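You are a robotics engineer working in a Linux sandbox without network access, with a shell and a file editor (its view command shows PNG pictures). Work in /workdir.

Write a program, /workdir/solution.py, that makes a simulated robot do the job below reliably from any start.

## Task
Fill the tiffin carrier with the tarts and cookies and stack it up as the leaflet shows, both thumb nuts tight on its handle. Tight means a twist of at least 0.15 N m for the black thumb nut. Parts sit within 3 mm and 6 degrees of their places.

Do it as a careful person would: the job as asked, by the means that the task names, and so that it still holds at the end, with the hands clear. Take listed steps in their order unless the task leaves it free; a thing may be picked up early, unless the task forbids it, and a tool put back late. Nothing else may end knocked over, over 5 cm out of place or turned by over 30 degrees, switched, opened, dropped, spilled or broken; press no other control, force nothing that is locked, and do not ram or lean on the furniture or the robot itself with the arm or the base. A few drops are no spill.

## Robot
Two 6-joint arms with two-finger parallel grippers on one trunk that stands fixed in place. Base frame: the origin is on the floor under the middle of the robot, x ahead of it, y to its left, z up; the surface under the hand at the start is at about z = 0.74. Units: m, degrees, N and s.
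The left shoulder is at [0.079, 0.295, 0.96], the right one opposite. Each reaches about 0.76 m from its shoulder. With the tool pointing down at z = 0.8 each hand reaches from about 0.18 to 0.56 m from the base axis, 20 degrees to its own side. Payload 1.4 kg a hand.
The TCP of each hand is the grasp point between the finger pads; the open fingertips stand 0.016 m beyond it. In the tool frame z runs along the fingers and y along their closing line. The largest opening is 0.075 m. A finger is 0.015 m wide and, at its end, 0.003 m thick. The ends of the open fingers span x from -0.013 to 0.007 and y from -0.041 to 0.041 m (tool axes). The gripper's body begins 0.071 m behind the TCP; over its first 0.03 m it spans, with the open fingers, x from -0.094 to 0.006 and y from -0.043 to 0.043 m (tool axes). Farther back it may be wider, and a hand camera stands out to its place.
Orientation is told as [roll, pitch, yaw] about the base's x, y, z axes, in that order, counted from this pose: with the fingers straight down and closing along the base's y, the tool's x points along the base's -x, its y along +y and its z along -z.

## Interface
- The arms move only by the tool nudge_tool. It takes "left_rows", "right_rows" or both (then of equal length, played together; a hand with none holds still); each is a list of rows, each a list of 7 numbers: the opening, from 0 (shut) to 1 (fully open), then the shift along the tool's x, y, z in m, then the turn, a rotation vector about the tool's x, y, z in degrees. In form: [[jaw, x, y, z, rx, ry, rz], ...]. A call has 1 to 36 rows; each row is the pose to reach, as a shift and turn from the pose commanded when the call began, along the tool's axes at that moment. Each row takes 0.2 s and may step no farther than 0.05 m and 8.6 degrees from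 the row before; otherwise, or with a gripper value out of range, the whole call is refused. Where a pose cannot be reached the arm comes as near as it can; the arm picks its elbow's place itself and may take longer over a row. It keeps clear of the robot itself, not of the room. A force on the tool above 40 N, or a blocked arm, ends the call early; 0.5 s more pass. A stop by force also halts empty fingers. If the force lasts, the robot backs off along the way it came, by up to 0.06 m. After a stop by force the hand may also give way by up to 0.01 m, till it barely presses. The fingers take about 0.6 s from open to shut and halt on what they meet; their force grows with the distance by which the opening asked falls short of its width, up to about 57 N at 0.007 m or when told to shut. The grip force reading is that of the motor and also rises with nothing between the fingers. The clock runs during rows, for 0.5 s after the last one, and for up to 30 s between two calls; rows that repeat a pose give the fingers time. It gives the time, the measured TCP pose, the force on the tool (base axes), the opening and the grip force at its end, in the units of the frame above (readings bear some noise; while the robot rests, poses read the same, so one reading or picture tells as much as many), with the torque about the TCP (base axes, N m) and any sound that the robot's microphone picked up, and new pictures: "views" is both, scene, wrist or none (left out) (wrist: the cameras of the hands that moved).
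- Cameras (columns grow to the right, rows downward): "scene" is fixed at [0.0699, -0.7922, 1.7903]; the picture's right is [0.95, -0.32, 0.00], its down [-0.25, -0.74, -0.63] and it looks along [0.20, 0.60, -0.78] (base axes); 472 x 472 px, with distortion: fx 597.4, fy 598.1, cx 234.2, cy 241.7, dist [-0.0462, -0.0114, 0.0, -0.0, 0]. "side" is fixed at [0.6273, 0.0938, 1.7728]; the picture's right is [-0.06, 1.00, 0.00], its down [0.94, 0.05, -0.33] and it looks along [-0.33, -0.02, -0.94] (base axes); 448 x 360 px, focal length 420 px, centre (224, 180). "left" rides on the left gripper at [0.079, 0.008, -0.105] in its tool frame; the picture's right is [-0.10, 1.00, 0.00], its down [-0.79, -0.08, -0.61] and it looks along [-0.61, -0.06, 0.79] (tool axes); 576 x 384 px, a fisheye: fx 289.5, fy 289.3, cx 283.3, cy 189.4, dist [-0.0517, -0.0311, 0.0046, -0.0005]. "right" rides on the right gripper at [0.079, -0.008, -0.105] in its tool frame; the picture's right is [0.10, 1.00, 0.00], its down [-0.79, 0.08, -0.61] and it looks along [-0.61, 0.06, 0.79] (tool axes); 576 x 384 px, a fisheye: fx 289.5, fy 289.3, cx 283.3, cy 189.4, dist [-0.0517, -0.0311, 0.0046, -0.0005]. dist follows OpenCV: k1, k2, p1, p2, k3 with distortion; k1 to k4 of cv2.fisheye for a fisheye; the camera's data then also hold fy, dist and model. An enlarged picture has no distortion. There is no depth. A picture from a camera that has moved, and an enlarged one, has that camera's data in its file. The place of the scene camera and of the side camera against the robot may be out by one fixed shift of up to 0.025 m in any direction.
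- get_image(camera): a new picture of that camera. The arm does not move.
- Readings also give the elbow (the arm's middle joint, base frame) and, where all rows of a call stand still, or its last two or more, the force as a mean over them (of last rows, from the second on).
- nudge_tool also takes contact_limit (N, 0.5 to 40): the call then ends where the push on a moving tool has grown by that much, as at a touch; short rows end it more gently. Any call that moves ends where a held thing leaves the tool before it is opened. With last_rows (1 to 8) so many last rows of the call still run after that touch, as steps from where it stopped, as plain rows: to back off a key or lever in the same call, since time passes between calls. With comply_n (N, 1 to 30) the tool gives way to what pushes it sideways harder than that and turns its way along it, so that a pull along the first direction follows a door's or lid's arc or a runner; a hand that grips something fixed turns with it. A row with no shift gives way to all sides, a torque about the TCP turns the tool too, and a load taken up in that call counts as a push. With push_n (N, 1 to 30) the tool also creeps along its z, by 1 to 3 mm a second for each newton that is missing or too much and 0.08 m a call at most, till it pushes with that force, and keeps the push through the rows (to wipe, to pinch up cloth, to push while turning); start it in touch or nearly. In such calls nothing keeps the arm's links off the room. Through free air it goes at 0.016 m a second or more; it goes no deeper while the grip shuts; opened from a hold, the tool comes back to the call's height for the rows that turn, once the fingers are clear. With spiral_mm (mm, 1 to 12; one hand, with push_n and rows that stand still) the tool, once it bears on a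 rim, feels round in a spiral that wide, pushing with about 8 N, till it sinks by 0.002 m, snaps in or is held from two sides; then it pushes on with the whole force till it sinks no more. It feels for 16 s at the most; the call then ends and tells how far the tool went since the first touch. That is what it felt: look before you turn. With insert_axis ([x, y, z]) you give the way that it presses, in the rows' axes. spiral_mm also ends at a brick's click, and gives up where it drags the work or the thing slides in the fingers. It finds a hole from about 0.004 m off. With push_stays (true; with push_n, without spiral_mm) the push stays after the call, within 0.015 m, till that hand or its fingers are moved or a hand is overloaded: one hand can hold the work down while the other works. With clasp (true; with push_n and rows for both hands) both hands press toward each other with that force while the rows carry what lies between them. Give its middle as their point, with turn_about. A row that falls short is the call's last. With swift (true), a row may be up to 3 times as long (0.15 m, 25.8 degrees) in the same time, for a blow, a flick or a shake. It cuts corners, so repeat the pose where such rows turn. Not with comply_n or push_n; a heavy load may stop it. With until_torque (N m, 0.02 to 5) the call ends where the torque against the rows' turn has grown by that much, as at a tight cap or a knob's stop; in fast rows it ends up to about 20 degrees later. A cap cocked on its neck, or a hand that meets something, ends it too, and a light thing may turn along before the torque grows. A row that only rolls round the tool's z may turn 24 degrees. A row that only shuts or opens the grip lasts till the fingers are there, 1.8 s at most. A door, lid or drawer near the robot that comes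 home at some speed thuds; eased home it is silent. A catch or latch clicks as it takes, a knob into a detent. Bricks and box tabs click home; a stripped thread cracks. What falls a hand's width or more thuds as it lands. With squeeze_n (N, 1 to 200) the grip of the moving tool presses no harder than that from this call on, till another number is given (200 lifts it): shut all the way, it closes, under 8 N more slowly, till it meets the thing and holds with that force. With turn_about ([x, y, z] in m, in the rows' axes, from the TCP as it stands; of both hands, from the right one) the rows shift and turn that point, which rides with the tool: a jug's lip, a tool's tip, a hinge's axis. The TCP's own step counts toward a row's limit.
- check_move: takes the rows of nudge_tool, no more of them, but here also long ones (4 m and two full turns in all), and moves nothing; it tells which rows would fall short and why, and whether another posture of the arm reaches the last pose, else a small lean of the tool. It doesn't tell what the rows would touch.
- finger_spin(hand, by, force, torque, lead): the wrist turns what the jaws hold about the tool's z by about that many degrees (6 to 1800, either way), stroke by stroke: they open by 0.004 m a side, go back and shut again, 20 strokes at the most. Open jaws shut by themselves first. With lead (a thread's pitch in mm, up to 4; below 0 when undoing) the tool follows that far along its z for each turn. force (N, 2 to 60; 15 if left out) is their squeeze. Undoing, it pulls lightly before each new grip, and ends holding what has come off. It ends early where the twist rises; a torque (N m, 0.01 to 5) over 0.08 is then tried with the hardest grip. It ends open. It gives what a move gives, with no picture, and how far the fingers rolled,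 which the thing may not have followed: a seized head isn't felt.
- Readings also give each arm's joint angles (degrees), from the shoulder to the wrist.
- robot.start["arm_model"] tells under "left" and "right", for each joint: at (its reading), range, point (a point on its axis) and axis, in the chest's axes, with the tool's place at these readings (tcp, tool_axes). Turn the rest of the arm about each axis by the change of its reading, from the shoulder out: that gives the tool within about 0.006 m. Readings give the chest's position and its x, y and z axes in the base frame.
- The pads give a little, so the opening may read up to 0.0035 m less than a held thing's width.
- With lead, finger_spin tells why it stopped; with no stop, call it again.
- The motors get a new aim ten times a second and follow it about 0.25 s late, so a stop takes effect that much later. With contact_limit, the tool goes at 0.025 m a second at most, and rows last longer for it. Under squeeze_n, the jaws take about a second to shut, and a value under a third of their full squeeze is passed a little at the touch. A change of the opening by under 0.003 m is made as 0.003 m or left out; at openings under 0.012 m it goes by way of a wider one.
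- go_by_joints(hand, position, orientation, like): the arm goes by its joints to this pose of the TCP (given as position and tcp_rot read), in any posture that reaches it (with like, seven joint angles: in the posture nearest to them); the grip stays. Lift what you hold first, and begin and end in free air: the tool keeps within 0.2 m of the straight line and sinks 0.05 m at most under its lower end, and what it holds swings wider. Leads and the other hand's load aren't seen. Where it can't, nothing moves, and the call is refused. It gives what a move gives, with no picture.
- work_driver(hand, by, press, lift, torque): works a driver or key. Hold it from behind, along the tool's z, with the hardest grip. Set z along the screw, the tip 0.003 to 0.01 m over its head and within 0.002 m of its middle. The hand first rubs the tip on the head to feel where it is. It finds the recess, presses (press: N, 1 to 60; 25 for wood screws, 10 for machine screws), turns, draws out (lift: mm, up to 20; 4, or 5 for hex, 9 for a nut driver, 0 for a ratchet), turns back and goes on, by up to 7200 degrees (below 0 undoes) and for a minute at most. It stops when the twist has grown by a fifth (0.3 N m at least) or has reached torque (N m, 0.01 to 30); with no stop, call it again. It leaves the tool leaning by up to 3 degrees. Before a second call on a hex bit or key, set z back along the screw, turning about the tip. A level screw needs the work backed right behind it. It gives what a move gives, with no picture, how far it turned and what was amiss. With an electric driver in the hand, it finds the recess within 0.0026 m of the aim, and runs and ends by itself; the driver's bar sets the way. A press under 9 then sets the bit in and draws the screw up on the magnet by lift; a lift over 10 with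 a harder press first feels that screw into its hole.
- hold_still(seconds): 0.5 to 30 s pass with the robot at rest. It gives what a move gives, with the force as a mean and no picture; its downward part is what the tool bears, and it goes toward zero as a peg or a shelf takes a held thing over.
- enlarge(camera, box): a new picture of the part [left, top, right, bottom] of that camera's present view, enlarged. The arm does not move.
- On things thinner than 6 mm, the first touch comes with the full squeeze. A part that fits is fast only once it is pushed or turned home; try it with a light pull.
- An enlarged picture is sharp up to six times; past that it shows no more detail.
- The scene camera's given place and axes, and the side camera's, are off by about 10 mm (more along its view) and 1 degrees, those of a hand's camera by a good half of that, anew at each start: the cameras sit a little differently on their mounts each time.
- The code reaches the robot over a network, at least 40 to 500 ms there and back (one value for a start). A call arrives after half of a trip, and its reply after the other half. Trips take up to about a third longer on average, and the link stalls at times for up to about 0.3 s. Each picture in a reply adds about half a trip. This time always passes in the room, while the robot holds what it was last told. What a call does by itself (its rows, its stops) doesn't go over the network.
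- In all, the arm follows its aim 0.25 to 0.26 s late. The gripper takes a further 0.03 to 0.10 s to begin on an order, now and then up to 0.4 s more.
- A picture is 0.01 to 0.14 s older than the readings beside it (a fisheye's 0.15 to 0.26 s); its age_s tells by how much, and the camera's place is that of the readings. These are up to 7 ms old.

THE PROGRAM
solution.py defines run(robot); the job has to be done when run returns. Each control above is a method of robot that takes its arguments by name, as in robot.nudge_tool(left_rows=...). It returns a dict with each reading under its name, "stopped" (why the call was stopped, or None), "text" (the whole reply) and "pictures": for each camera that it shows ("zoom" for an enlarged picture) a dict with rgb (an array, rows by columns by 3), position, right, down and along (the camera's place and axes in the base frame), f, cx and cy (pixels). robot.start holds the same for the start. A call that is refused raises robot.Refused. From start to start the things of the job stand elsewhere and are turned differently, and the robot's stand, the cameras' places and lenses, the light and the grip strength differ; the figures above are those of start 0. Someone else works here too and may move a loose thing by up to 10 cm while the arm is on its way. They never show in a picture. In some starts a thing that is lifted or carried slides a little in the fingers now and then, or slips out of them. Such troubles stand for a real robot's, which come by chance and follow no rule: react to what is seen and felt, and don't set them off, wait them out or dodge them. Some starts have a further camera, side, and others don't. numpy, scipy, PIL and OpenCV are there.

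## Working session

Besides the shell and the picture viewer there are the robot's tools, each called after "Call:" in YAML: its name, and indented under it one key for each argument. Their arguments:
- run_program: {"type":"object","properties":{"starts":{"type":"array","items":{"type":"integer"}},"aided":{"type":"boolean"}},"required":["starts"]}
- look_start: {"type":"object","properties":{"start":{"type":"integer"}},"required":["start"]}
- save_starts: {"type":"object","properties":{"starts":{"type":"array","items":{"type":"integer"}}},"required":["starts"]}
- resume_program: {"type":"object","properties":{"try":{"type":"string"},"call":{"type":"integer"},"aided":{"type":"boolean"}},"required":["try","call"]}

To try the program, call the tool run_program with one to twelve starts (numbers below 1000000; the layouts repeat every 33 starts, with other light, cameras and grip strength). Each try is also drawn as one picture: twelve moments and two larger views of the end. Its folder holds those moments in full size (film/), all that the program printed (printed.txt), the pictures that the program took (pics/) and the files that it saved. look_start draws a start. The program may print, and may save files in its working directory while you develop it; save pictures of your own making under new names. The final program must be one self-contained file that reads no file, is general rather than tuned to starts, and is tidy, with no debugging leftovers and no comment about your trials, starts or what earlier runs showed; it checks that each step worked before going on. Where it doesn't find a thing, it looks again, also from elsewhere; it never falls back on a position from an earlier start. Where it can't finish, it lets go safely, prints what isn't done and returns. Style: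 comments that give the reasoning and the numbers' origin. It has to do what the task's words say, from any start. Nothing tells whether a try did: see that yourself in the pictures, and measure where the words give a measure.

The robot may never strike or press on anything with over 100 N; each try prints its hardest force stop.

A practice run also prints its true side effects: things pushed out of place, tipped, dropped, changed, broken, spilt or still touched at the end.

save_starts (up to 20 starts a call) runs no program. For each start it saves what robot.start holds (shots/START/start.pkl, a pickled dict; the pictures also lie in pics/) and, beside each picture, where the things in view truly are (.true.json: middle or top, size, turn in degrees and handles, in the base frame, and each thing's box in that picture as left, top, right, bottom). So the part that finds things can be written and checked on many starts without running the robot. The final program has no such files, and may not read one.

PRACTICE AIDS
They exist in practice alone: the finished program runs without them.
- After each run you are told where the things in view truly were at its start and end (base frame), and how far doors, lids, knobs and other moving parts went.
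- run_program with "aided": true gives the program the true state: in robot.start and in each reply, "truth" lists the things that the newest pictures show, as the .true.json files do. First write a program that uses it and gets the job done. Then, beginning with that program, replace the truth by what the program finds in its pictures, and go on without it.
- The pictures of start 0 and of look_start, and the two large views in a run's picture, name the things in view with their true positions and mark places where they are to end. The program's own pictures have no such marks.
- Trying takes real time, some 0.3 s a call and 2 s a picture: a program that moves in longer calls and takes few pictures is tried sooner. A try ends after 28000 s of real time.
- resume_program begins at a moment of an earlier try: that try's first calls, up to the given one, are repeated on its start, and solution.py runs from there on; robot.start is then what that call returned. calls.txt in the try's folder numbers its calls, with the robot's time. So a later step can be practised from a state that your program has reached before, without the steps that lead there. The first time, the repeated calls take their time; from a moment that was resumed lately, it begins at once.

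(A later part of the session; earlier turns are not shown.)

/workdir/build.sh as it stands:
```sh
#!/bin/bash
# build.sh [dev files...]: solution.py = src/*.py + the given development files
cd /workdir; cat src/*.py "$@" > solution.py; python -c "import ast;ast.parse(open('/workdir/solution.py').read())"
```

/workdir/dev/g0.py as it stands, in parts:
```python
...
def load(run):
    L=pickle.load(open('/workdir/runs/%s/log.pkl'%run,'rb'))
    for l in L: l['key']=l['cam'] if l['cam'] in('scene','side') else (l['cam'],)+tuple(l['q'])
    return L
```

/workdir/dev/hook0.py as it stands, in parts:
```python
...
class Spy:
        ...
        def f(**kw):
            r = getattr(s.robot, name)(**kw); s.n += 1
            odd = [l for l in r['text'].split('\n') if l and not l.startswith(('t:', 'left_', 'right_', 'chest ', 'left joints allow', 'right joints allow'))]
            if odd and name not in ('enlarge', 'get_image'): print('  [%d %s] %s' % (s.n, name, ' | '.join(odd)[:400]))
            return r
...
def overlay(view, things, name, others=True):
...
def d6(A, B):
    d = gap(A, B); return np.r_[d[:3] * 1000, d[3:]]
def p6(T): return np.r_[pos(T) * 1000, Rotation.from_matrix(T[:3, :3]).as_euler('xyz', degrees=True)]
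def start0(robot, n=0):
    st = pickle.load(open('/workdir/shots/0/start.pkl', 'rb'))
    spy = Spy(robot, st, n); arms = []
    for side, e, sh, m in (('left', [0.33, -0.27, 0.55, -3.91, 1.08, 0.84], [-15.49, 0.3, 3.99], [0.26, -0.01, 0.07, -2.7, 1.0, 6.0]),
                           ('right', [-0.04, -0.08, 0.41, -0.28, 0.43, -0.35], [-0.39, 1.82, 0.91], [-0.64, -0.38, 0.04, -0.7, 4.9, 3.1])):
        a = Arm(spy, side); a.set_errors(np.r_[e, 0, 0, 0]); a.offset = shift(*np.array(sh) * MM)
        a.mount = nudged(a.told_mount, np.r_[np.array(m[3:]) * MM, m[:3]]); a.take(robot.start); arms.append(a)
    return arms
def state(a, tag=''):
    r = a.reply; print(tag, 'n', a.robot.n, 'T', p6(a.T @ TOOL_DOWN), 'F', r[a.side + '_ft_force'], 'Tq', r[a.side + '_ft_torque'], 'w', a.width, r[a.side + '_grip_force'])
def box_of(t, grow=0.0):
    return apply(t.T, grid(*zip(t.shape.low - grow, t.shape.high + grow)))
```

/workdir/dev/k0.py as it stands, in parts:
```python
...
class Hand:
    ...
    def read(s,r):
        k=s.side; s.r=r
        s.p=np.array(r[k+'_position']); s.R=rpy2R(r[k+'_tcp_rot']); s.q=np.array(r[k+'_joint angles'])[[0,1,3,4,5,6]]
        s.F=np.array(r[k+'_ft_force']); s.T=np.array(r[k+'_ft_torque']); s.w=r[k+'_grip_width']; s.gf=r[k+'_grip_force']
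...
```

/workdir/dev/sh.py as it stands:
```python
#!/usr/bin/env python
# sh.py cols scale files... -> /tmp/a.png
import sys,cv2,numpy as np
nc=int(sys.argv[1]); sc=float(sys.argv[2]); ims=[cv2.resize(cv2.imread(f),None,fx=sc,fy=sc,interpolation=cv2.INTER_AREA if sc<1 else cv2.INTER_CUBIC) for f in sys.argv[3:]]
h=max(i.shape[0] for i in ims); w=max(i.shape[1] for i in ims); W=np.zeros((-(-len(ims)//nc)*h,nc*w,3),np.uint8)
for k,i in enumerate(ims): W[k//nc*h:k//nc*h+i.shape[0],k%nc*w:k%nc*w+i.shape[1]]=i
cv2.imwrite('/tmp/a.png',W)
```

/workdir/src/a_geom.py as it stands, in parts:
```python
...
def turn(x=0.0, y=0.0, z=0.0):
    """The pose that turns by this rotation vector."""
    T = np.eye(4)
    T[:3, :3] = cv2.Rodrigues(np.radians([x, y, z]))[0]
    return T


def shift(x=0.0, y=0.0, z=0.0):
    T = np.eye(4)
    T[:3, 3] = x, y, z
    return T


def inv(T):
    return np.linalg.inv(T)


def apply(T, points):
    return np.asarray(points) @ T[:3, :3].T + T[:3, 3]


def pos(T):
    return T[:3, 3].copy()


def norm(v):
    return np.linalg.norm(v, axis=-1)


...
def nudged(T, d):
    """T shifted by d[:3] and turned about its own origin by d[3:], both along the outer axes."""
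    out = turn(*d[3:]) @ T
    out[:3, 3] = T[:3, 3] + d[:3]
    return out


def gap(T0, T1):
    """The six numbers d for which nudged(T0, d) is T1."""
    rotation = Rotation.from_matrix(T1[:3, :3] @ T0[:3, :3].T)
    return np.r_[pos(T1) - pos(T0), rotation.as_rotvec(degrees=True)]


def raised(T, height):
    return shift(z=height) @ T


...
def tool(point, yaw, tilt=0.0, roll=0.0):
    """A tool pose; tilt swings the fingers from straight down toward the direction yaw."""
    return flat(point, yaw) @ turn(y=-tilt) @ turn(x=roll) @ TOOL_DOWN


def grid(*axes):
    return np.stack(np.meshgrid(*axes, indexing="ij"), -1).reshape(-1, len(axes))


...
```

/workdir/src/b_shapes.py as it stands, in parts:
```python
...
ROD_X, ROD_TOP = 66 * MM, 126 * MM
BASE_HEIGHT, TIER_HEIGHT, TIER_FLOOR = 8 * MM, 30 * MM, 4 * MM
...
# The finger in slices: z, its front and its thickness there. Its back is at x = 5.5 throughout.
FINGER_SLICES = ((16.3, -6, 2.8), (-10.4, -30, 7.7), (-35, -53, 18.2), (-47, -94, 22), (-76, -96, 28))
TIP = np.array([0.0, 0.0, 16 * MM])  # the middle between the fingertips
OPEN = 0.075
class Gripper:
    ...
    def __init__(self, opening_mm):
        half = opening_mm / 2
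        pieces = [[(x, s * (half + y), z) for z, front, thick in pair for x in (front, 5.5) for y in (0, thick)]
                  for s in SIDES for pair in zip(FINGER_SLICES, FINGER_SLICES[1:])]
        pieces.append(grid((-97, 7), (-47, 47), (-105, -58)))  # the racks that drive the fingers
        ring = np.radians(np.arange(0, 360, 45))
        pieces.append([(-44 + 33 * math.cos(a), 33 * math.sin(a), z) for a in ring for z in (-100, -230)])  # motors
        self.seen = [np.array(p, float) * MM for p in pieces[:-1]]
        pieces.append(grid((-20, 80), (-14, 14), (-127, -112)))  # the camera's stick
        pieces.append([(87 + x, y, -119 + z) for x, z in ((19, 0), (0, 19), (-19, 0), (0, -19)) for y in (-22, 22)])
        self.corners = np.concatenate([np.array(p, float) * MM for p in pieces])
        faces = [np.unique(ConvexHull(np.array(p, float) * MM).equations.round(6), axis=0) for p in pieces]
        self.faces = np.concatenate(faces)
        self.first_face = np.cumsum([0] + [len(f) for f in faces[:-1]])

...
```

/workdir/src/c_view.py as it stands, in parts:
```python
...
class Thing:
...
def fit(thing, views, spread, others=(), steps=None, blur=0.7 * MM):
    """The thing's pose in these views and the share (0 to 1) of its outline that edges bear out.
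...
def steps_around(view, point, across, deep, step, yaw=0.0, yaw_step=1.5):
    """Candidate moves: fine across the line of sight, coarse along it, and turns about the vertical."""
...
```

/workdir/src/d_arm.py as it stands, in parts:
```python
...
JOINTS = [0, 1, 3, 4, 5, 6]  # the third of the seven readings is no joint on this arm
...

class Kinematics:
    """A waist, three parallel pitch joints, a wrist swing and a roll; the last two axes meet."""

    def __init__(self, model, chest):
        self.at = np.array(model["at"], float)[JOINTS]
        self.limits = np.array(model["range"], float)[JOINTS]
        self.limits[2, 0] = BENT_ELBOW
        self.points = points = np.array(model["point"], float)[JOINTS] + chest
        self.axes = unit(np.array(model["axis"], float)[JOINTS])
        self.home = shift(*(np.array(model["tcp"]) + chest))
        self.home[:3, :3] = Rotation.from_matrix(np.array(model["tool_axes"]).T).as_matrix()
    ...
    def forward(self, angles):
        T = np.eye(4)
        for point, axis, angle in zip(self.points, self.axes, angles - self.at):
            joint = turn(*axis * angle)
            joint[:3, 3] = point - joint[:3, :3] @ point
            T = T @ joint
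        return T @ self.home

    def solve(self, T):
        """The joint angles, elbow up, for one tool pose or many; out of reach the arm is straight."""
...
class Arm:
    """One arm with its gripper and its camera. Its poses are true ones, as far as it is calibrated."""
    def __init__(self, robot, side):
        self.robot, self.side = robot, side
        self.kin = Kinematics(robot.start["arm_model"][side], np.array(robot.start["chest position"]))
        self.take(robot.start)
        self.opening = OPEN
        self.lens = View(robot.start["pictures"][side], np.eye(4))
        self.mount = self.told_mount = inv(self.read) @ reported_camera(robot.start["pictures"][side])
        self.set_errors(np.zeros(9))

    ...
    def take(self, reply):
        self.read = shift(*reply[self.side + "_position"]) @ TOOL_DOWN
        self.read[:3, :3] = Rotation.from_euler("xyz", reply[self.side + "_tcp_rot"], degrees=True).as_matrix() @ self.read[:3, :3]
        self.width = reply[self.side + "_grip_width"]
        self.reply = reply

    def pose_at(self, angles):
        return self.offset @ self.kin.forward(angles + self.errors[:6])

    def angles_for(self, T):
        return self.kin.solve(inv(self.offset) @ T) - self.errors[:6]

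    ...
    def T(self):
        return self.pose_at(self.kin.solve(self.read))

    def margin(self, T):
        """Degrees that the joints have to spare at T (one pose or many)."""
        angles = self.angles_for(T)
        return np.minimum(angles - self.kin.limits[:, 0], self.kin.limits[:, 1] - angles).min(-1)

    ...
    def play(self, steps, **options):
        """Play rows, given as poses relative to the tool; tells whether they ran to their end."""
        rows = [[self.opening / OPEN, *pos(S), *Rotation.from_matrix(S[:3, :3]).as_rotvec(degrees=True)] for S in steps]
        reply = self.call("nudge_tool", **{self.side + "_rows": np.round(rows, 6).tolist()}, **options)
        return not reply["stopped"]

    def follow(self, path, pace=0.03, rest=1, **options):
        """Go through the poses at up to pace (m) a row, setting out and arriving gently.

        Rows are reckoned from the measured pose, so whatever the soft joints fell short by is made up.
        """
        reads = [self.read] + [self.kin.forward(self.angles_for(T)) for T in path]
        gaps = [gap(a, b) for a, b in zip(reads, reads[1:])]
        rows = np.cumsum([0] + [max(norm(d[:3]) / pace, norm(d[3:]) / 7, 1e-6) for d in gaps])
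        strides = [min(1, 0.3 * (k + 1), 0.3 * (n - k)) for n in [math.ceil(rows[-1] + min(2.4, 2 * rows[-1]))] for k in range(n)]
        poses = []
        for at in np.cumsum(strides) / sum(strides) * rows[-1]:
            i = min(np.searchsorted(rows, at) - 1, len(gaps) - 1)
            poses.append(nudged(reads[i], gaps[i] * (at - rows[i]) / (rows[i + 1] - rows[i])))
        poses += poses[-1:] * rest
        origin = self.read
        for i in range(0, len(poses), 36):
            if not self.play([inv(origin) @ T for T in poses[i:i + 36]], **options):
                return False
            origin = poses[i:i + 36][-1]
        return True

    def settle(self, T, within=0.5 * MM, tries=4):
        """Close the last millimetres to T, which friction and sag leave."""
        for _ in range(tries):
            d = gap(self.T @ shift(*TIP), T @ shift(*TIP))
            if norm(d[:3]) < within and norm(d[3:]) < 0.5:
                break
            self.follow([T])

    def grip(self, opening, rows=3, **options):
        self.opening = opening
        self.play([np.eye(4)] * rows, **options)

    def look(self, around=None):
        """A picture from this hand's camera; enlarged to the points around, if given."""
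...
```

View /tmp/a.png

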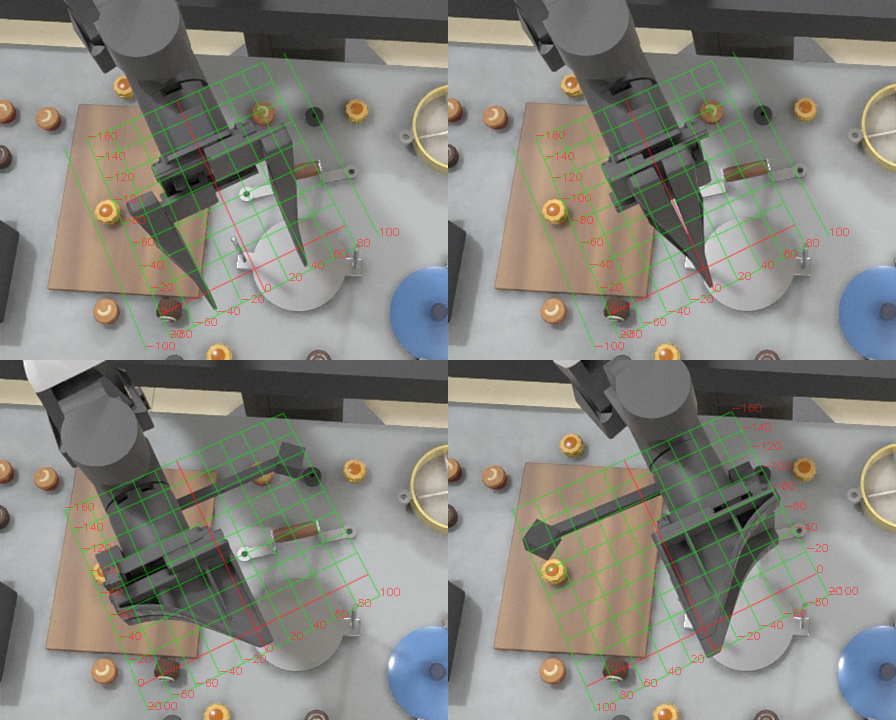

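```bash
cd /workdir && python - <<'E'
s=open('/workdir/src/b_shapes.py').read()
s=s.replace("(-47, -94, 22), (-76, -96, 28))","(-50, -94, 22), (-72, -95, 28))").replace("grid((-97, 7), (-47, 47), (-105, -58))","grid((-95, 6), (-47, 47), (-105, -68))")
open('/workdir/src/b_shapes.py','w').write(s)
E
cat > dev/x2.py <<'E'
def run(robot):
    spy = Spy(robot); L, R = Arm(spy, 'left'), Arm(spy, 'right'); rng = np.random.default_rng(0); log = []
    for poses in ([tool([0.45, 0.25, 0.93], 0, 20), tool([0.45, -0.25, 0.93], 0, 20)], [tool([0.28, 0.3, 0.9], 0, 0), tool([0.62, -0.3, 0.93], 0, 40)]):
        for a, P in zip((L, R), poses): a.follow([P])
        aim = {a: a.kin.solve(a.read) for a in (L, R)}
        seq = [np.ones(6) * s for s in [1.5] + [-.15] * 10 + [.15] * 10 + [-2, 2, -1, 1]] + [rng.normal(size=6) * .5 for k in range(15)]
        for d in seq:
            kw = {}
            for a in (L, R):
                S = inv(a.kin.forward(aim[a])) @ a.kin.forward(aim[a] + d * [1, -1, 1, 1, 1, 1]); aim[a] = aim[a] + d * [1, -1, 1, 1, 1, 1]
                kw[a.side + '_rows'] = [[1.0, *pos(S).tolist(), *Rotation.from_matrix(S[:3, :3]).as_rotvec(degrees=True).tolist()]] * 2
            r = spy.nudge_tool(**kw)
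            for a in (L, R): a.take(r)
            log.append([[aim[a], a.kin.solve(a.read), np.array(r[a.side + '_joint angles'])[JOINTS]] for a in (L, R)])
    pickle.dump(np.array(log), open('log.pkl', 'wb'))
E
./build.sh dev/hook0.py dev/x2.py
```

```text
(no output)
```

Call:
run_program:
  starts: [0,1]

```text
start 0: the program ran to its end; ended at 106 s after 84 calls; force stops 0; side effects: none; picture: runs/008_start0/film.png
truly, at the start (base frame, m): tiffin carrier base middle [0.44, 0.05, 0.803], turned -90.0 degrees; green tiffin tier middle [0.304, 0.433, 0.755], turned 18.0 degrees; baked pineapple tart middle [0.394, -0.184, 0.759], turned 106.0 degrees; baked pineapple tart middle [0.228, -0.188, 0.751], turned -98.0 degrees; baked pineapple tart middle [0.243, 0.108, 0.751], turned -37.0 degrees; baked pineapple tart middle [0.553, -0.034, 0.751], turned 155.0 degrees; yellow tiffin tier middle [0.262, 0.234, 0.755], turned -75.0 degrees; chocolate tart middle [0.506, -0.097, 0.754], turned -96.0 degrees; chocolate tart middle [0.554, 0.081, 0.751], turned -48.0 degrees; chocolate tart middle [0.627, -0.234, 0.751], turned 127.0 degrees; chocolate tart middle [0.33, -0.331, 0.751], turned -125.0 degrees; pink tiffin tier middle [0.497, 0.372, 0.755], turned 0.0 degrees; cashew cookie middle [0.253, -0.009, 0.751], turned 142.0 degrees; cashew cookie middle [0.51, -0.17, 0.751], turned 29.0 degrees; cashew cookie middle [0.276, -0.278, 0.751], turned 82.0 degrees; cashew cookie middle [0.27, -0.337, 0.751], turned -170.0 degrees
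truly, at the end (base frame, m): tiffin carrier base middle [0.44, 0.05, 0.803], turned -90.0 degrees; green tiffin tier middle [0.304, 0.433, 0.755], turned 18.0 degrees; baked pineapple tart middle [0.394, -0.184, 0.759], turned 106.0 degrees; baked pineapple tart middle [0.228, -0.188, 0.751], turned -98.0 degrees; baked pineapple tart middle [0.243, 0.108, 0.751], turned -37.0 degrees; baked pineapple tart middle [0.553, -0.034, 0.751], turned 155.0 degrees; yellow tiffin tier middle [0.262, 0.234, 0.755], turned -75.0 degrees; chocolate tart middle [0.506, -0.097, 0.754], turned -96.0 degrees; chocolate tart middle [0.554, 0.081, 0.751], turned -48.0 degrees; chocolate tart middle [0.627, -0.234, 0.751], turned 127.0 degrees; chocolate tart middle [0.33, -0.331, 0.751], turned -125.0 degrees; pink tiffin tier middle [0.497, 0.372, 0.755], turned 0.0 degrees; cashew cookie middle [0.253, -0.009, 0.751], turned 142.0 degrees; cashew cookie middle [0.51, -0.17, 0.751], turned 29.0 degrees; cashew cookie middle [0.276, -0.278, 0.751], turned 82.0 degrees; cashew cookie middle [0.27, -0.337, 0.751], turned -170.0 degrees

start 1: the program ran to its end; ended at 101 s after 84 calls; force stops 0; side effects: none; picture: runs/008_start1/film.png
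truly, at the start (base frame, m): tiffin carrier base middle [0.414, 0.1, 0.803], turned -95.0 degrees; green tiffin tier middle [0.261, 0.447, 0.755], turned 89.0 degrees; baked pineapple tart middle [0.625, -0.089, 0.751], turned 69.0 degrees; baked pineapple tart middle [0.548, 0.031, 0.751], turned 16.0 degrees; baked pineapple tart middle [0.539, -0.036, 0.751], turned -165.0 degrees; baked pineapple tart middle [0.454, -0.167, 0.759], turned 131.0 degrees; yellow tiffin tier middle [0.304, 0.275, 0.755], turned 6.0 degrees; chocolate tart middle [0.199, -0.117, 0.751], turned 159.0 degrees; chocolate tart middle [0.348, -0.245, 0.751], turned -47.0 degrees; chocolate tart middle [0.347, -0.036, 0.759], turned -97.0 degrees; chocolate tart middle [0.557, -0.178, 0.751], turned 80.0 degrees; pink tiffin tier middle [0.498, 0.415, 0.755], turned -2.0 degrees; cashew cookie middle [0.341, -0.159, 0.759], turned -115.0 degrees; cashew cookie middle [0.445, -0.017, 0.759], turned 178.0 degrees; cashew cookie middle [0.23, -0.247, 0.751], turned -28.0 degrees; cashew cookie middle [0.275, -0.132, 0.759], turned -56.0 degrees
truly, at the end (base frame, m): tiffin carrier base middle [0.414, 0.1, 0.803], turned -95.0 degrees; green tiffin tier middle [0.261, 0.447, 0.755], turned 89.0 degrees; baked pineapple tart middle [0.625, -0.089, 0.751], turned 69.0 degrees; baked pineapple tart middle [0.548, 0.031, 0.751], turned 16.0 degrees; baked pineapple tart middle [0.539, -0.036, 0.751], turned -165.0 degrees; baked pineapple tart middle [0.454, -0.167, 0.759], turned 131.0 degrees; yellow tiffin tier middle [0.304, 0.275, 0.755], turned 6.0 degrees; chocolate tart middle [0.199, -0.117, 0.751], turned 159.0 degrees; chocolate tart middle [0.348, -0.245, 0.751], turned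 -47.0 degrees; chocolate tart middle [0.347, -0.036, 0.759], turned -97.0 degrees; chocolate tart middle [0.557, -0.178, 0.751], turned 80.0 degrees; pink tiffin tier middle [0.498, 0.415, 0.755], turned -2.0 degrees; cashew cookie middle [0.341, -0.159, 0.759], turned -115.0 degrees; cashew cookie middle [0.445, -0.017, 0.759], turned 178.0 degrees; cashew cookie middle [0.23, -0.247, 0.751], turned -28.0 degrees; cashew cookie middle [0.275, -0.132, 0.759], turned -56.0 degrees
```

```bash
cd /workdir && python - <<'E'
import pickle,numpy as np
np.set_printoptions(suppress=True,linewidth=220,precision=2)
for s in (0,1):
    A=pickle.load(open('runs/008_start%d/log.pkl'%s,'rb'))
    for p in (0,1):
        B=A[p*40:p*40+40]
        lag=B[:,:,0]-B[:,:,1]
        if s==0 and p==0:
            for k in range(40): print(k,(B[k,0,0]-B[max(k-1,0),0,0]),lag[k,0],lag[k,1])
        for a in (0,1):
            l=lag[:,a]; sg=np.array([1,-1,1,1,1,1])
            d=(l[[0,20,22,24]].mean(0)-l[[10,21,23]].mean(0))/2*sg
            # play model residual
            mid=(l[[0,20,22,24]].mean(0)+l[[10,21,23]].mean(0))/2
            da=np.diff(B[:,a,0],axis=0); pred=np.clip(l[:-1]-mid+da,-d,d); 
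            print(s,p,a,'d',d,'rms',(l[1:]-mid-pred).std(0), 'raw',np.diff(l,axis=0)[24:].std(0))
E
```

```text
0 [0. 0. 0. 0. 0. 0.] [ 0.3  -0.51 -0.15  1.16  0.2   0.51] [ 0.25 -0.86  0.71  0.28  0.5   0.63]
1 [-0.15  0.15 -0.15 -0.15 -0.15 -0.15] [ 0.14 -0.4  -0.13  0.68  0.01  0.43] [ 0.18 -0.81  0.69  0.01  0.36  0.45]
2 [-0.15  0.15 -0.15 -0.15 -0.15 -0.15] [ 0.08 -0.25 -0.34  0.79 -0.08  0.29] [ 0.03 -0.66  0.52 -0.12  0.21  0.3 ]
3 [-0.15  0.15 -0.15 -0.15 -0.15 -0.15] [-0.03 -0.12 -0.26  0.63 -0.27  0.09] [ 0.09 -0.58  0.31  0.37  0.09  0.19]
4 [-0.15  0.15 -0.15 -0.15 -0.15 -0.15] [-0.14 -0.23 -0.01  0.53 -0.44 -0.02] [-0.03 -0.37  0.1   0.24  0.08  0.17]
5 [-0.15  0.15 -0.15 -0.15 -0.15 -0.15] [ 0.05 -0.32  0.2   0.55 -0.08 -0.02] [-0.02 -0.26  0.29  0.08 -0.2   0.08]
6 [-0.15  0.15 -0.15 -0.15 -0.15 -0.15] [-0.05 -0.2   0.09  0.39 -0.25 -0.22] [ 0.09 -0.38  0.36  0.15  0.09  0.1 ]
7 [-0.15  0.15 -0.15 -0.15 -0.15 -0.15] [-0.17 -0.13  0.07  0.28 -0.4  -0.34] [-0.06 -0.24  0.19  0.02 -0.06 -0.05]
8 [-0.15  0.15 -0.15 -0.15 -0.15 -0.15] [-0.2  -0.11  0.04  0.66 -0.55  0.03] [-0.05 -0.27  0.15 -0.06 -0.26 -0.05]
9 [-0.15  0.15 -0.15 -0.15 -0.15 -0.15] [-0.1  -0.2   0.03  0.52 -0.6   0.11] [ 0.06 -0.29  0.08 -0.04  0.17  0.32]
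10 [-0.15  0.15 -0.15 -0.15 -0.15 -0.15] [ 0.05 -0.38  0.19  0.56 -0.27 -0.03] [ 0.01 -0.39  0.32 -0.23 -0.05  0.28]
11 [ 0.15 -0.15  0.15  0.15  0.15  0.15] [ 0.1  -0.45 -0.07  0.93 -0.2   0.12] [ 0.16 -0.54  0.49 -0.11  0.1   0.43]
12 [ 0.15 -0.15  0.15  0.15  0.15  0.15] [ 0.17 -0.59  0.03  0.9  -0.15  0.18] [ 0.28 -0.67  0.64  0.02  0.2   0.45]
13 [ 0.15 -0.15  0.15  0.15  0.15  0.15] [ 0.28 -0.77  0.27  0.79  0.04  0.37] [ 0.34 -0.71  0.29  0.26  0.39  0.6 ]
14 [ 0.15 -0.15  0.15  0.15  0.15  0.15] [ 0.39 -0.58  0.19  1.03  0.15  0.5 ] [ 0.39 -0.63  0.07  0.54  0.51  0.66]
15 [ 0.15 -0.15  0.15  0.15  0.15  0.15] [ 0.43 -0.67  0.23  0.72  0.27  0.62] [ 0.29 -0.82  0.5   0.02  0.4   0.74]
16 [ 0.15 -0.15  0.15  0.15  0.15  0.15] [ 0.59 -0.79  0.36  0.86  0.42  0.78] [ 0.33 -0.99  0.7   0.13  0.52  0.79]
17 [ 0.15 -0.15  0.15  0.15  0.15  0.15] [ 0.65 -0.78  0.34  0.93  0.65  0.83] [ 0.39 -0.79  0.59  0.39  0.61  0.86]
18 [ 0.15 -0.15  0.15  0.15  0.15  0.15] [ 0.4  -0.78  0.38  0.37  0.29  0.95] [ 0.27 -0.9   0.66  0.31  0.41  0.46]
19 [ 0.15 -0.15  0.15  0.15  0.15  0.15] [ 0.43 -0.77  0.49  0.6   0.47  1.  ] [ 0.44 -0.67  0.58  0.41  0.55  0.63]
20 [ 0.15 -0.15  0.15  0.15  0.15  0.15] [ 0.34 -0.67  0.39  0.68  0.19  0.73] [ 0.59 -0.6   0.48  0.5   0.71  0.78]
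21 [-2.  2. -2. -2. -2. -2.] [ 0.16 -0.2   0.2   0.17 -0.02  0.24] [ 0.02 -0.02  0.43 -0.55 -0.03  0.1 ]
22 [ 2. -2.  2.  2.  2.  2.] [ 0.22 -0.58  0.14  0.95  0.24  0.62] [ 0.41 -0.74  0.97 -0.07  0.61  0.68]
23 [-1.  1. -1. -1. -1. -1.] [-0.4   0.07 -0.07  0.44 -0.64 -0.17] [-0.17 -0.3   0.67 -0.67 -0.15  0.02]
24 [ 1. -1.  1.  1.  1.  1.] [ 0.18 -0.76  0.42  0.71  0.01  0.2 ] [ 0.53 -0.9   1.08 -0.02  0.65  0.8 ]
25 [ 0.06  0.07  0.32  0.05 -0.27  0.18] [ 0.14 -0.64  0.5   0.65 -0.18  0.45] [ 0.34 -0.5   0.43  0.15  0.39  0.43]
26 [ 0.65 -0.47 -0.35 -0.63 -0.31  0.02] [ 0.29 -0.93  0.22  0.22 -0.19  0.4 ] [ 0.27 -0.88  0.5  -0.37  0.17  0.46]
27 [-1.16  0.11 -0.62 -0.37 -0.27 -0.16] [ 0.07 -0.76  0.08  0.35 -0.3   0.34] [ 0.1  -0.72  0.47 -0.21  0.19  0.55]
28 [ 0.21 -0.52 -0.06  0.68 -0.33  0.18] [ 0.11 -0.56 -0.08  1.07 -0.29  0.39] [ 0.17 -1.07  0.35  0.18  0.04  0.59]
29 [ 0.45 -0.05 -0.37 -0.46 -0.23  0.11] [ 0.39 -0.62 -0.28  0.71 -0.08  0.46] [ 0.24 -0.84  0.21  0.06  0.05  0.39]
30 [-0.5   0.1  -0.08  0.27  0.11  0.18] [ 0.1  -0.44 -0.39  0.93 -0.    0.55] [-0.11 -0.74  0.19  0.25 -0.02  0.34]
31 [-0.33  0.06  0.39  0.75 -0.63  0.76] [-0.09 -0.44  0.13  1.09 -0.2   0.56] [-0.12 -0.78  0.72  0.25 -0.09  0.59]
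32 [ 0.67 -0.39  0.13 -0.16  0.73  0.98] [ 0.28 -0.7   0.05  0.99  0.25  0.5 ] [ 0.19 -0.89  0.64  0.05  0.13  0.49]
33 [ 0.9  -0.66  0.18 -0.6  -0.    0.33] [ 0.52 -0.65  0.1   0.53  0.32  0.63] [ 0.26 -0.99  0.81 -0.25  0.25  0.56]
34 [-0.64 -0.2   0.21  0.35 -0.59 -0.33] [ 0.02 -0.51 -0.06  0.93 -0.26  0.35] [-0.08 -0.76  0.5   0.15  0.04  0.42]
35 [-0.22  0.58  0.87 -0.25  0.16 -0.13] [ 0.11 -0.14  0.32  0.58 -0.    0.27] [ 0.05 -0.2   0.78 -0.    0.16  0.39]
36 [ 0.79 -0.66  0.32 -1.1   0.03  0.34] [ 0.61 -0.72  0.2   0.58  0.19  0.66] [ 0.52 -0.74  0.7  -0.49  0.35  0.55]
37 [ 0.5   0.31  0.91 -0.66 -0.33  0.47] [ 0.32 -0.38  0.14  0.61 -0.03  0.46] [ 0.35 -0.39  0.21  0.14  0.1   0.66]
38 [ 0.02 -1.    0.09 -0.32 -0.19 -0.55] [ 0.3  -1.05  0.14  0.47 -0.11  0.18] [ 0.1  -0.9   0.22 -0.07 -0.08  0.18]
39 [-0.64 -0.32  0.29  0.65 -0.38  0.84] [-0.12 -0.83  0.44  0.92 -0.36  0.51] [ 0.01 -0.57  0.45  0.33  0.13  0.62]
0 0 0 d [0.16 0.23 0.05 0.24 0.23 0.25] rms [0.15 0.12 0.19 0.16 0.16 0.17] raw [0.29 0.3  0.22 0.33 0.24 0.2 ]
0 0 1 d [0.24 0.27 0.17 0.33 0.35 0.3 ] rms [0.11 0.12 0.2  0.19 0.14 0.13] raw [0.22 0.34 0.29 0.33 0.17 0.23]
0 1 0 d [0.13 0.2  0.25 0.25 0.23 0.19] rms [0.14 0.12 0.14 0.16 0.1  0.2 ] raw [0.2  0.26 0.29 0.31 0.22 0.14]
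0 1 1 d [0.16 0.49 0.34 0.13 0.09 0.15] rms [0.07 0.1  0.25 0.27 0.18 0.14] raw [0.16 0.27 0.35 0.28 0.21 0.23]
1 0 0 d [0.25 0.42 0.38 0.13 0.26 0.24] rms [0.09 0.12 0.17 0.22 0.13 0.14] raw [0.24 0.29 0.24 0.37 0.22 0.2 ]
1 0 1 d [0.21 0.25 0.09 0.31 0.29 0.26] rms [0.1  0.12 0.2  0.16 0.13 0.12] raw [0.26 0.3  0.16 0.27 0.24 0.17]
1 1 0 d [0.19 0.23 0.27 0.3  0.29 0.21] rms [0.12 0.14 0.15 0.11 0.09 0.13] raw [0.23 0.24 0.32 0.3  0.24 0.26]
1 1 1 d [0.25 0.54 0.23 0.17 0.21 0.13] rms [0.09 0.13 0.26 0.25 0.14 0.13] raw [0.17 0.27 0.27 0.41 0.2  0.22]
```

```bash
cd /workdir && python - <<'E'
s=open('/workdir/src/d_arm.py').read()
a=s.index('    def follow('); b=s.index('    def settle(')
s=s[:a]+'''    def follow(self, path, pace=0.03, rest=1, **options):
        """Go through the poses at up to pace (m) a row, setting out and arriving gently.

        Rows are reckoned from the measured pose, so whatever the soft joints fell short by is made up.
        """
        path = [self.T, *path]
        gaps = [gap(a, b) for a, b in zip(path, path[1:])]
        rows = np.cumsum([0] + [max(norm(d[:3]) / pace, norm(d[3:]) / 7, 1e-6) for d in gaps])
        count = math.ceil(rows[-1] + min(2.4, 2 * rows[-1]))
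        strides = [min(1, 0.3 * (k + 1), 0.3 * (count - k)) for k in range(count)]
        angles = self.angles
        aims = [self.kin.forward(angles + self.lead)]
        for at in np.cumsum(strides) / sum(strides) * rows[-1]:
            i = min(np.searchsorted(rows, at) - 1, len(gaps) - 1)
            before, angles = angles, self.angles_for(nudged(path[i], gaps[i] * (at - rows[i]) / (rows[i + 1] - rows[i])))
            # A joint that turns back stays put until its aim has crossed the band of its friction.
            self.lead = np.clip(self.lead + 2 * (angles - before), -FRICTION, FRICTION)
            aims.append(self.kin.forward(angles + self.lead))
        aims += aims[-1:] * rest
        done = all(self.play([inv(aims[i]) @ T for T in aims[i + 1:i + 37]], **options) for i in range(0, len(aims) - 1, 36))
        self.lead = np.clip(self.lead + angles - self.angles, -FRICTION, FRICTION)
        return done

'''+s[b:]
s=s.replace('''        return self.pose_at(self.kin.solve(self.read))''','''        return self.pose_at(self.angles)''')
s=s.replace('''        self.width = reply''','''        self.angles = self.kin.solve(self.read)
        self.width = reply''')
s=s.replace('''        self.opening = OPEN
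''','''        self.opening = OPEN
        self.lead = np.zeros(6)  # how far each joint's aim is ahead of the joint
''')
s=s.replace('''

class Kinematics''','''FRICTION = np.array([0.2, 0.3, 0.22, 0.22, 0.22, 0.22])  # degrees that each joint trails its aim by, as read


class Kinematics''')
open('/workdir/src/d_arm.py','w').write(s)
E
cat >> dev/hook0.py <<'E'
_settle = Arm.settle
def settle(a, T, **k):
    errs = [d6(a.T @ shift(*TIP), T @ shift(*TIP))[:3]]; f = a.follow
    def g(*p, **kk):
        r = f(*p, **kk); errs.append(d6(a.T @ shift(*TIP), T @ shift(*TIP))[:3]); return r
    a.follow = g; _settle(a, T, **k); del a.follow
    if VERBOSE: print('   settle', norm(np.array(errs)).round(1))
Arm.settle = settle; VERBOSE = True
def refit(t, v, spread, others=(), across=.004, deep=.003, yaw=1.5):
    T, s = fit(t, [v], spread, others=others, steps=steps_around(v, t.middle, across, deep, .001, yaw)); print('  fit', t.name, d6(t.T, T), '%.2f' % s); t.T = T
def travel(a, H, z=0.95, **k):
    qa, qb = a.angles_for(raised(a.T, z - a.T[2, 3])), a.angles_for(raised(H, z - H[2, 3]))
    a.follow([a.pose_at(qa + (qb - qa) * k / 8) for k in range(9)] + [H], rest=2)
def pick_tier(L, tier):
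    G = turn(z=90) @ tool([-0.014, 0, 0.008], 0, 20) @ shift(*-TIP)
    best = max((turn(z=a) @ G for a in (0, 180)), key=lambda g: L.margin(tier.T @ g)); print('margin', L.margin(tier.T @ best))
    L.opening = 0.02
    travel(L, raised(tier.T @ best, 0.05))
    v = L.look(box_of(tier)); refit(tier, v, [.005, .005, .005, 1, 1, 3], across=.008, deep=.009, yaw=3)
    P = tier.T @ best
    L.follow([raised(P, 0.012)], pace=0.015); L.settle(raised(P, 0.012), within=.002); L.follow([P], pace=0.01); L.settle(P, within=.001)
    L.grip(0, rows=4); held = inv(L.T) @ tier.T
    L.follow([raised(L.T, 0.04)], pace=0.015, rest=2)
    return held
def thread(L, tier, base, held, level, eye=0.021, tag='', width=0.012):
    rel = max((turn(z=a) for a in (0, 180)), key=lambda g: L.margin(base.T @ shift(z=0.11) @ g @ inv(held)))
    def goal(z): return base.T @ shift(z=z) @ rel @ inv(held)
    over = ROD_TOP - eye
    if L.T[2, 3] < 0.85 or norm(pos(L.T) - pos(goal(over))) > 0.03: travel(L, goal(over + 0.01))
    for k, z in enumerate([over + 0.004, over - 0.015, level + 0.002]):
        tier.T = L.T @ held
        v = L.look(np.r_[box_of(tier), apply(base.T, [[ROD_X, 0, 0.1], [-ROD_X, 0, 0.1]])])
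        refit(tier, v, [.003, .003, .003, 3, 3, 3]); refit(base, v, [.004, .004, .004, .7, .7, 1.5], [tier], .005, .006)
        overlay(v, [tier, base], 'thread%s%d' % (tag, k)); held = inv(L.T) @ tier.T
        print(' rel', p6(inv(base.T @ rel) @ tier.T))
        L.follow([goal(z)], pace=0.008)
        if k != 1: L.settle(goal(z))
        state(L, 'z%d' % k); print('  off', d6(goal(z), L.T))
    L.follow([goal(level - 0.002)], pace=0.004); state(L, 'seated'); print('  off', d6(goal(level), L.T))
    L.grip(width); L.follow([raised(L.T, 0.03), raised(L.T, 0.12)])
    tier.T = base.T @ shift(z=level) @ rel
E
cat > dev/x3.py <<'E'
def run(robot):
    n, held, bT = pickle.load(open('/workdir/runs/007_start0/s.pkl', 'rb'))
    L, R = start0(robot, n); L.opening = 0
    base = Thing('base', 'base', bT); green = Thing('green', 'tier', L.T @ held)
    thread(L, green, base, held, BASE_HEIGHT, tag='g')
    pickle.dump((L.robot.n, green.T, base.T), open('s.pkl', 'wb'))
    L.opening = OPEN
    for k, P in enumerate([tool([0.56, 0.08, 0.93], 0, 50), tool([0.60, 0.08, 1.0], 0, 50)]):
        L.follow([P], rest=2); v = L.look(); overlay(v, [], 'leaf%d' % k)
        for j, b in enumerate([[130, 20, 290, 180], [290, 20, 450, 180]]):
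            cv2.imwrite('o_z%d%d.jpg' % (k, j), robot.enlarge(camera='left', box=b)['pictures']['zoom']['rgb'][::-1, ::-1, ::-1])
E
./build.sh dev/hook0.py dev/x3.py
```

```text
(no output)
```

Call:
resume_program:
  try: "007_start0"
  call: 63

```text
start 0: the program ran to its end; ended at 135 s after 25 calls; force stops 1, the hardest at 40 N; side effects: none; picture: runs/009_start0/film.png
truly, at the start (base frame, m): tiffin carrier base middle [0.44, 0.05, 0.803], turned -90.0 degrees; green tiffin tier middle [0.304, 0.433, 0.755], turned 18.0 degrees; baked pineapple tart middle [0.394, -0.184, 0.759], turned 106.0 degrees; baked pineapple tart middle [0.228, -0.188, 0.751], turned -98.0 degrees; baked pineapple tart middle [0.243, 0.108, 0.751], turned -37.0 degrees; baked pineapple tart middle [0.553, -0.034, 0.751], turned 155.0 degrees; yellow tiffin tier middle [0.262, 0.234, 0.755], turned -75.0 degrees; chocolate tart middle [0.506, -0.097, 0.754], turned -96.0 degrees; chocolate tart middle [0.554, 0.081, 0.751], turned -48.0 degrees; chocolate tart middle [0.627, -0.234, 0.751], turned 127.0 degrees; chocolate tart middle [0.33, -0.331, 0.751], turned -125.0 degrees; pink tiffin tier middle [0.497, 0.372, 0.755], turned 0.0 degrees; cashew cookie middle [0.253, -0.009, 0.751], turned 142.0 degrees; cashew cookie middle [0.51, -0.17, 0.751], turned 29.0 degrees; cashew cookie middle [0.276, -0.278, 0.751], turned 82.0 degrees; cashew cookie middle [0.27, -0.337, 0.751], turned -170.0 degrees
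truly, at the end (base frame, m): tiffin carrier base middle [0.473, 0.031, 0.803], turned -92.0 degrees; green tiffin tier middle [0.472, 0.032, 0.763], turned -92.0 degrees; baked pineapple tart middle [0.394, -0.184, 0.759], turned 106.0 degrees; baked pineapple tart middle [0.228, -0.188, 0.751], turned -98.0 degrees; baked pineapple tart middle [0.243, 0.108, 0.751], turned -37.0 degrees; baked pineapple tart middle [0.553, -0.034, 0.751], turned 155.0 degrees; yellow tiffin tier middle [0.262, 0.234, 0.755], turned -75.0 degrees; chocolate tart middle [0.506, -0.097, 0.754], turned -96.0 degrees; chocolate tart middle [0.554, 0.081, 0.751], turned -48.0 degrees; chocolate tart middle [0.627, -0.234, 0.751], turned 127.0 degrees; chocolate tart middle [0.33, -0.331, 0.751], turned -125.0 degrees; pink tiffin tier middle [0.497, 0.372, 0.755], turned 0.0 degrees; cashew cookie middle [0.253, -0.009, 0.751], turned 142.0 degrees; cashew cookie middle [0.51, -0.17, 0.751], turned 29.0 degrees; cashew cookie middle [0.276, -0.278, 0.751], turned 82.0 degrees; cashew cookie middle [0.27, -0.337, 0.751], turned -170.0 degrees
  fit green [-0.4  -0.08  0.33  0.01  0.01 -0.01] 0.80
  fit base [-0.34 -0.03  0.34 -0.04  0.01 -0.13] 0.73
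 rel [  1.01  -0.47 109.37  -0.42   0.45   0.13]
   settle [1.3 0.8 1.6 1.6 2.9]
z0 n 69 T [424.78  49.34 875.98  -0.64 -19.11  -0.03] F [1.8, -1.5, -1.4] Tq [0.02, 0.04, 0.06] w 0.002 57.0
  off [ 2.18 -0.53  1.53 -0.39 -0.47 -0.22]
  fit green [0.23 0.23 0.03 0.06 0.1  0.05] 0.82
  fit base [ 1.37  1.55 -0.35 -0.02 -0.05  0.17] 0.73
 rel [  2.12   1.35 111.02   0.32  -0.32  -0.34]
z1 n 71 T [425.94  49.35 869.21  -0.66 -19.6    0.09] F [-0.4, 0.6, 5.0] Tq [0.01, -0.05, -0.02] w 0.0021 56.8
  off [ 2.28 -1.66 14.19 -0.34 -0.82 -0.22]
  fit green [-0.36 -0.13 -0.14  0.7   0.02  0.07] 0.81
  fit base [-0.19  0.33 -0.39  0.11  0.07  0.11] 0.72
 rel [  2.28   2.39 104.67   0.86   0.26  -0.27]
  [73 nudge_tool] stops so far: 1, the hardest at 40 N | stopped in row 16 (left hand): the force on the tool passed its limit at 40 N (the readings are from after the stop); the commanded pose is now the measured one
  [74 nudge_tool] stops so far: 1, the hardest at 40 N
  [75 nudge_tool] stops so far: 2, the hardest at 40 N | stopped in row 7 (left hand): the arm was blocked; the commanded pose is now the measured one
  [76 nudge_tool] stops so far: 2, the hardest at 40 N
  [77 nudge_tool] stops so far: 3, the hardest at 40 N | stopped in row 6 (left hand): the arm was blocked; the commanded pose is now the measured one
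   settle [107.7 103.8 104.5  81.6  84.5]
z2 n 77 T [478.04  20.21 825.9  -10.16 -31.93   4.61] F [1.2, -1.5, 2.3] Tq [0.18, 0.19, 0.07] w 0.0024 57.2
  off [ 53.83 -30.62  51.12  -7.77 -13.52   0.18]
  [78 nudge_tool] stops so far: 3, the hardest at 40 N
seated n 78 T [473.22  21.48 823.04  -8.57 -31.07   3.53] F [4.1, -2.1, 9.7] Tq [0.26, 0.03, -0.11] w 0.0024 57.3
  off [ 49.01 -29.33  50.26  -6.51 -12.55  -0.16]
  [79 nudge_tool] stops so far: 3, the hardest at 40 N
  [80 nudge_tool] stops so far: 3, the hardest at 40 N
  [81 nudge_tool] stops so far: 3, the hardest at 40 N
  [83 nudge_tool] stops so far: 3, the hardest at 40 N
```

```bash
cd /workdir/runs/009_start0; ../../dev/sh.py 2 1 o_z00.jpg o_z01.jpg o_z10.jpg o_z11.jpg
```

```text
(no output)
```

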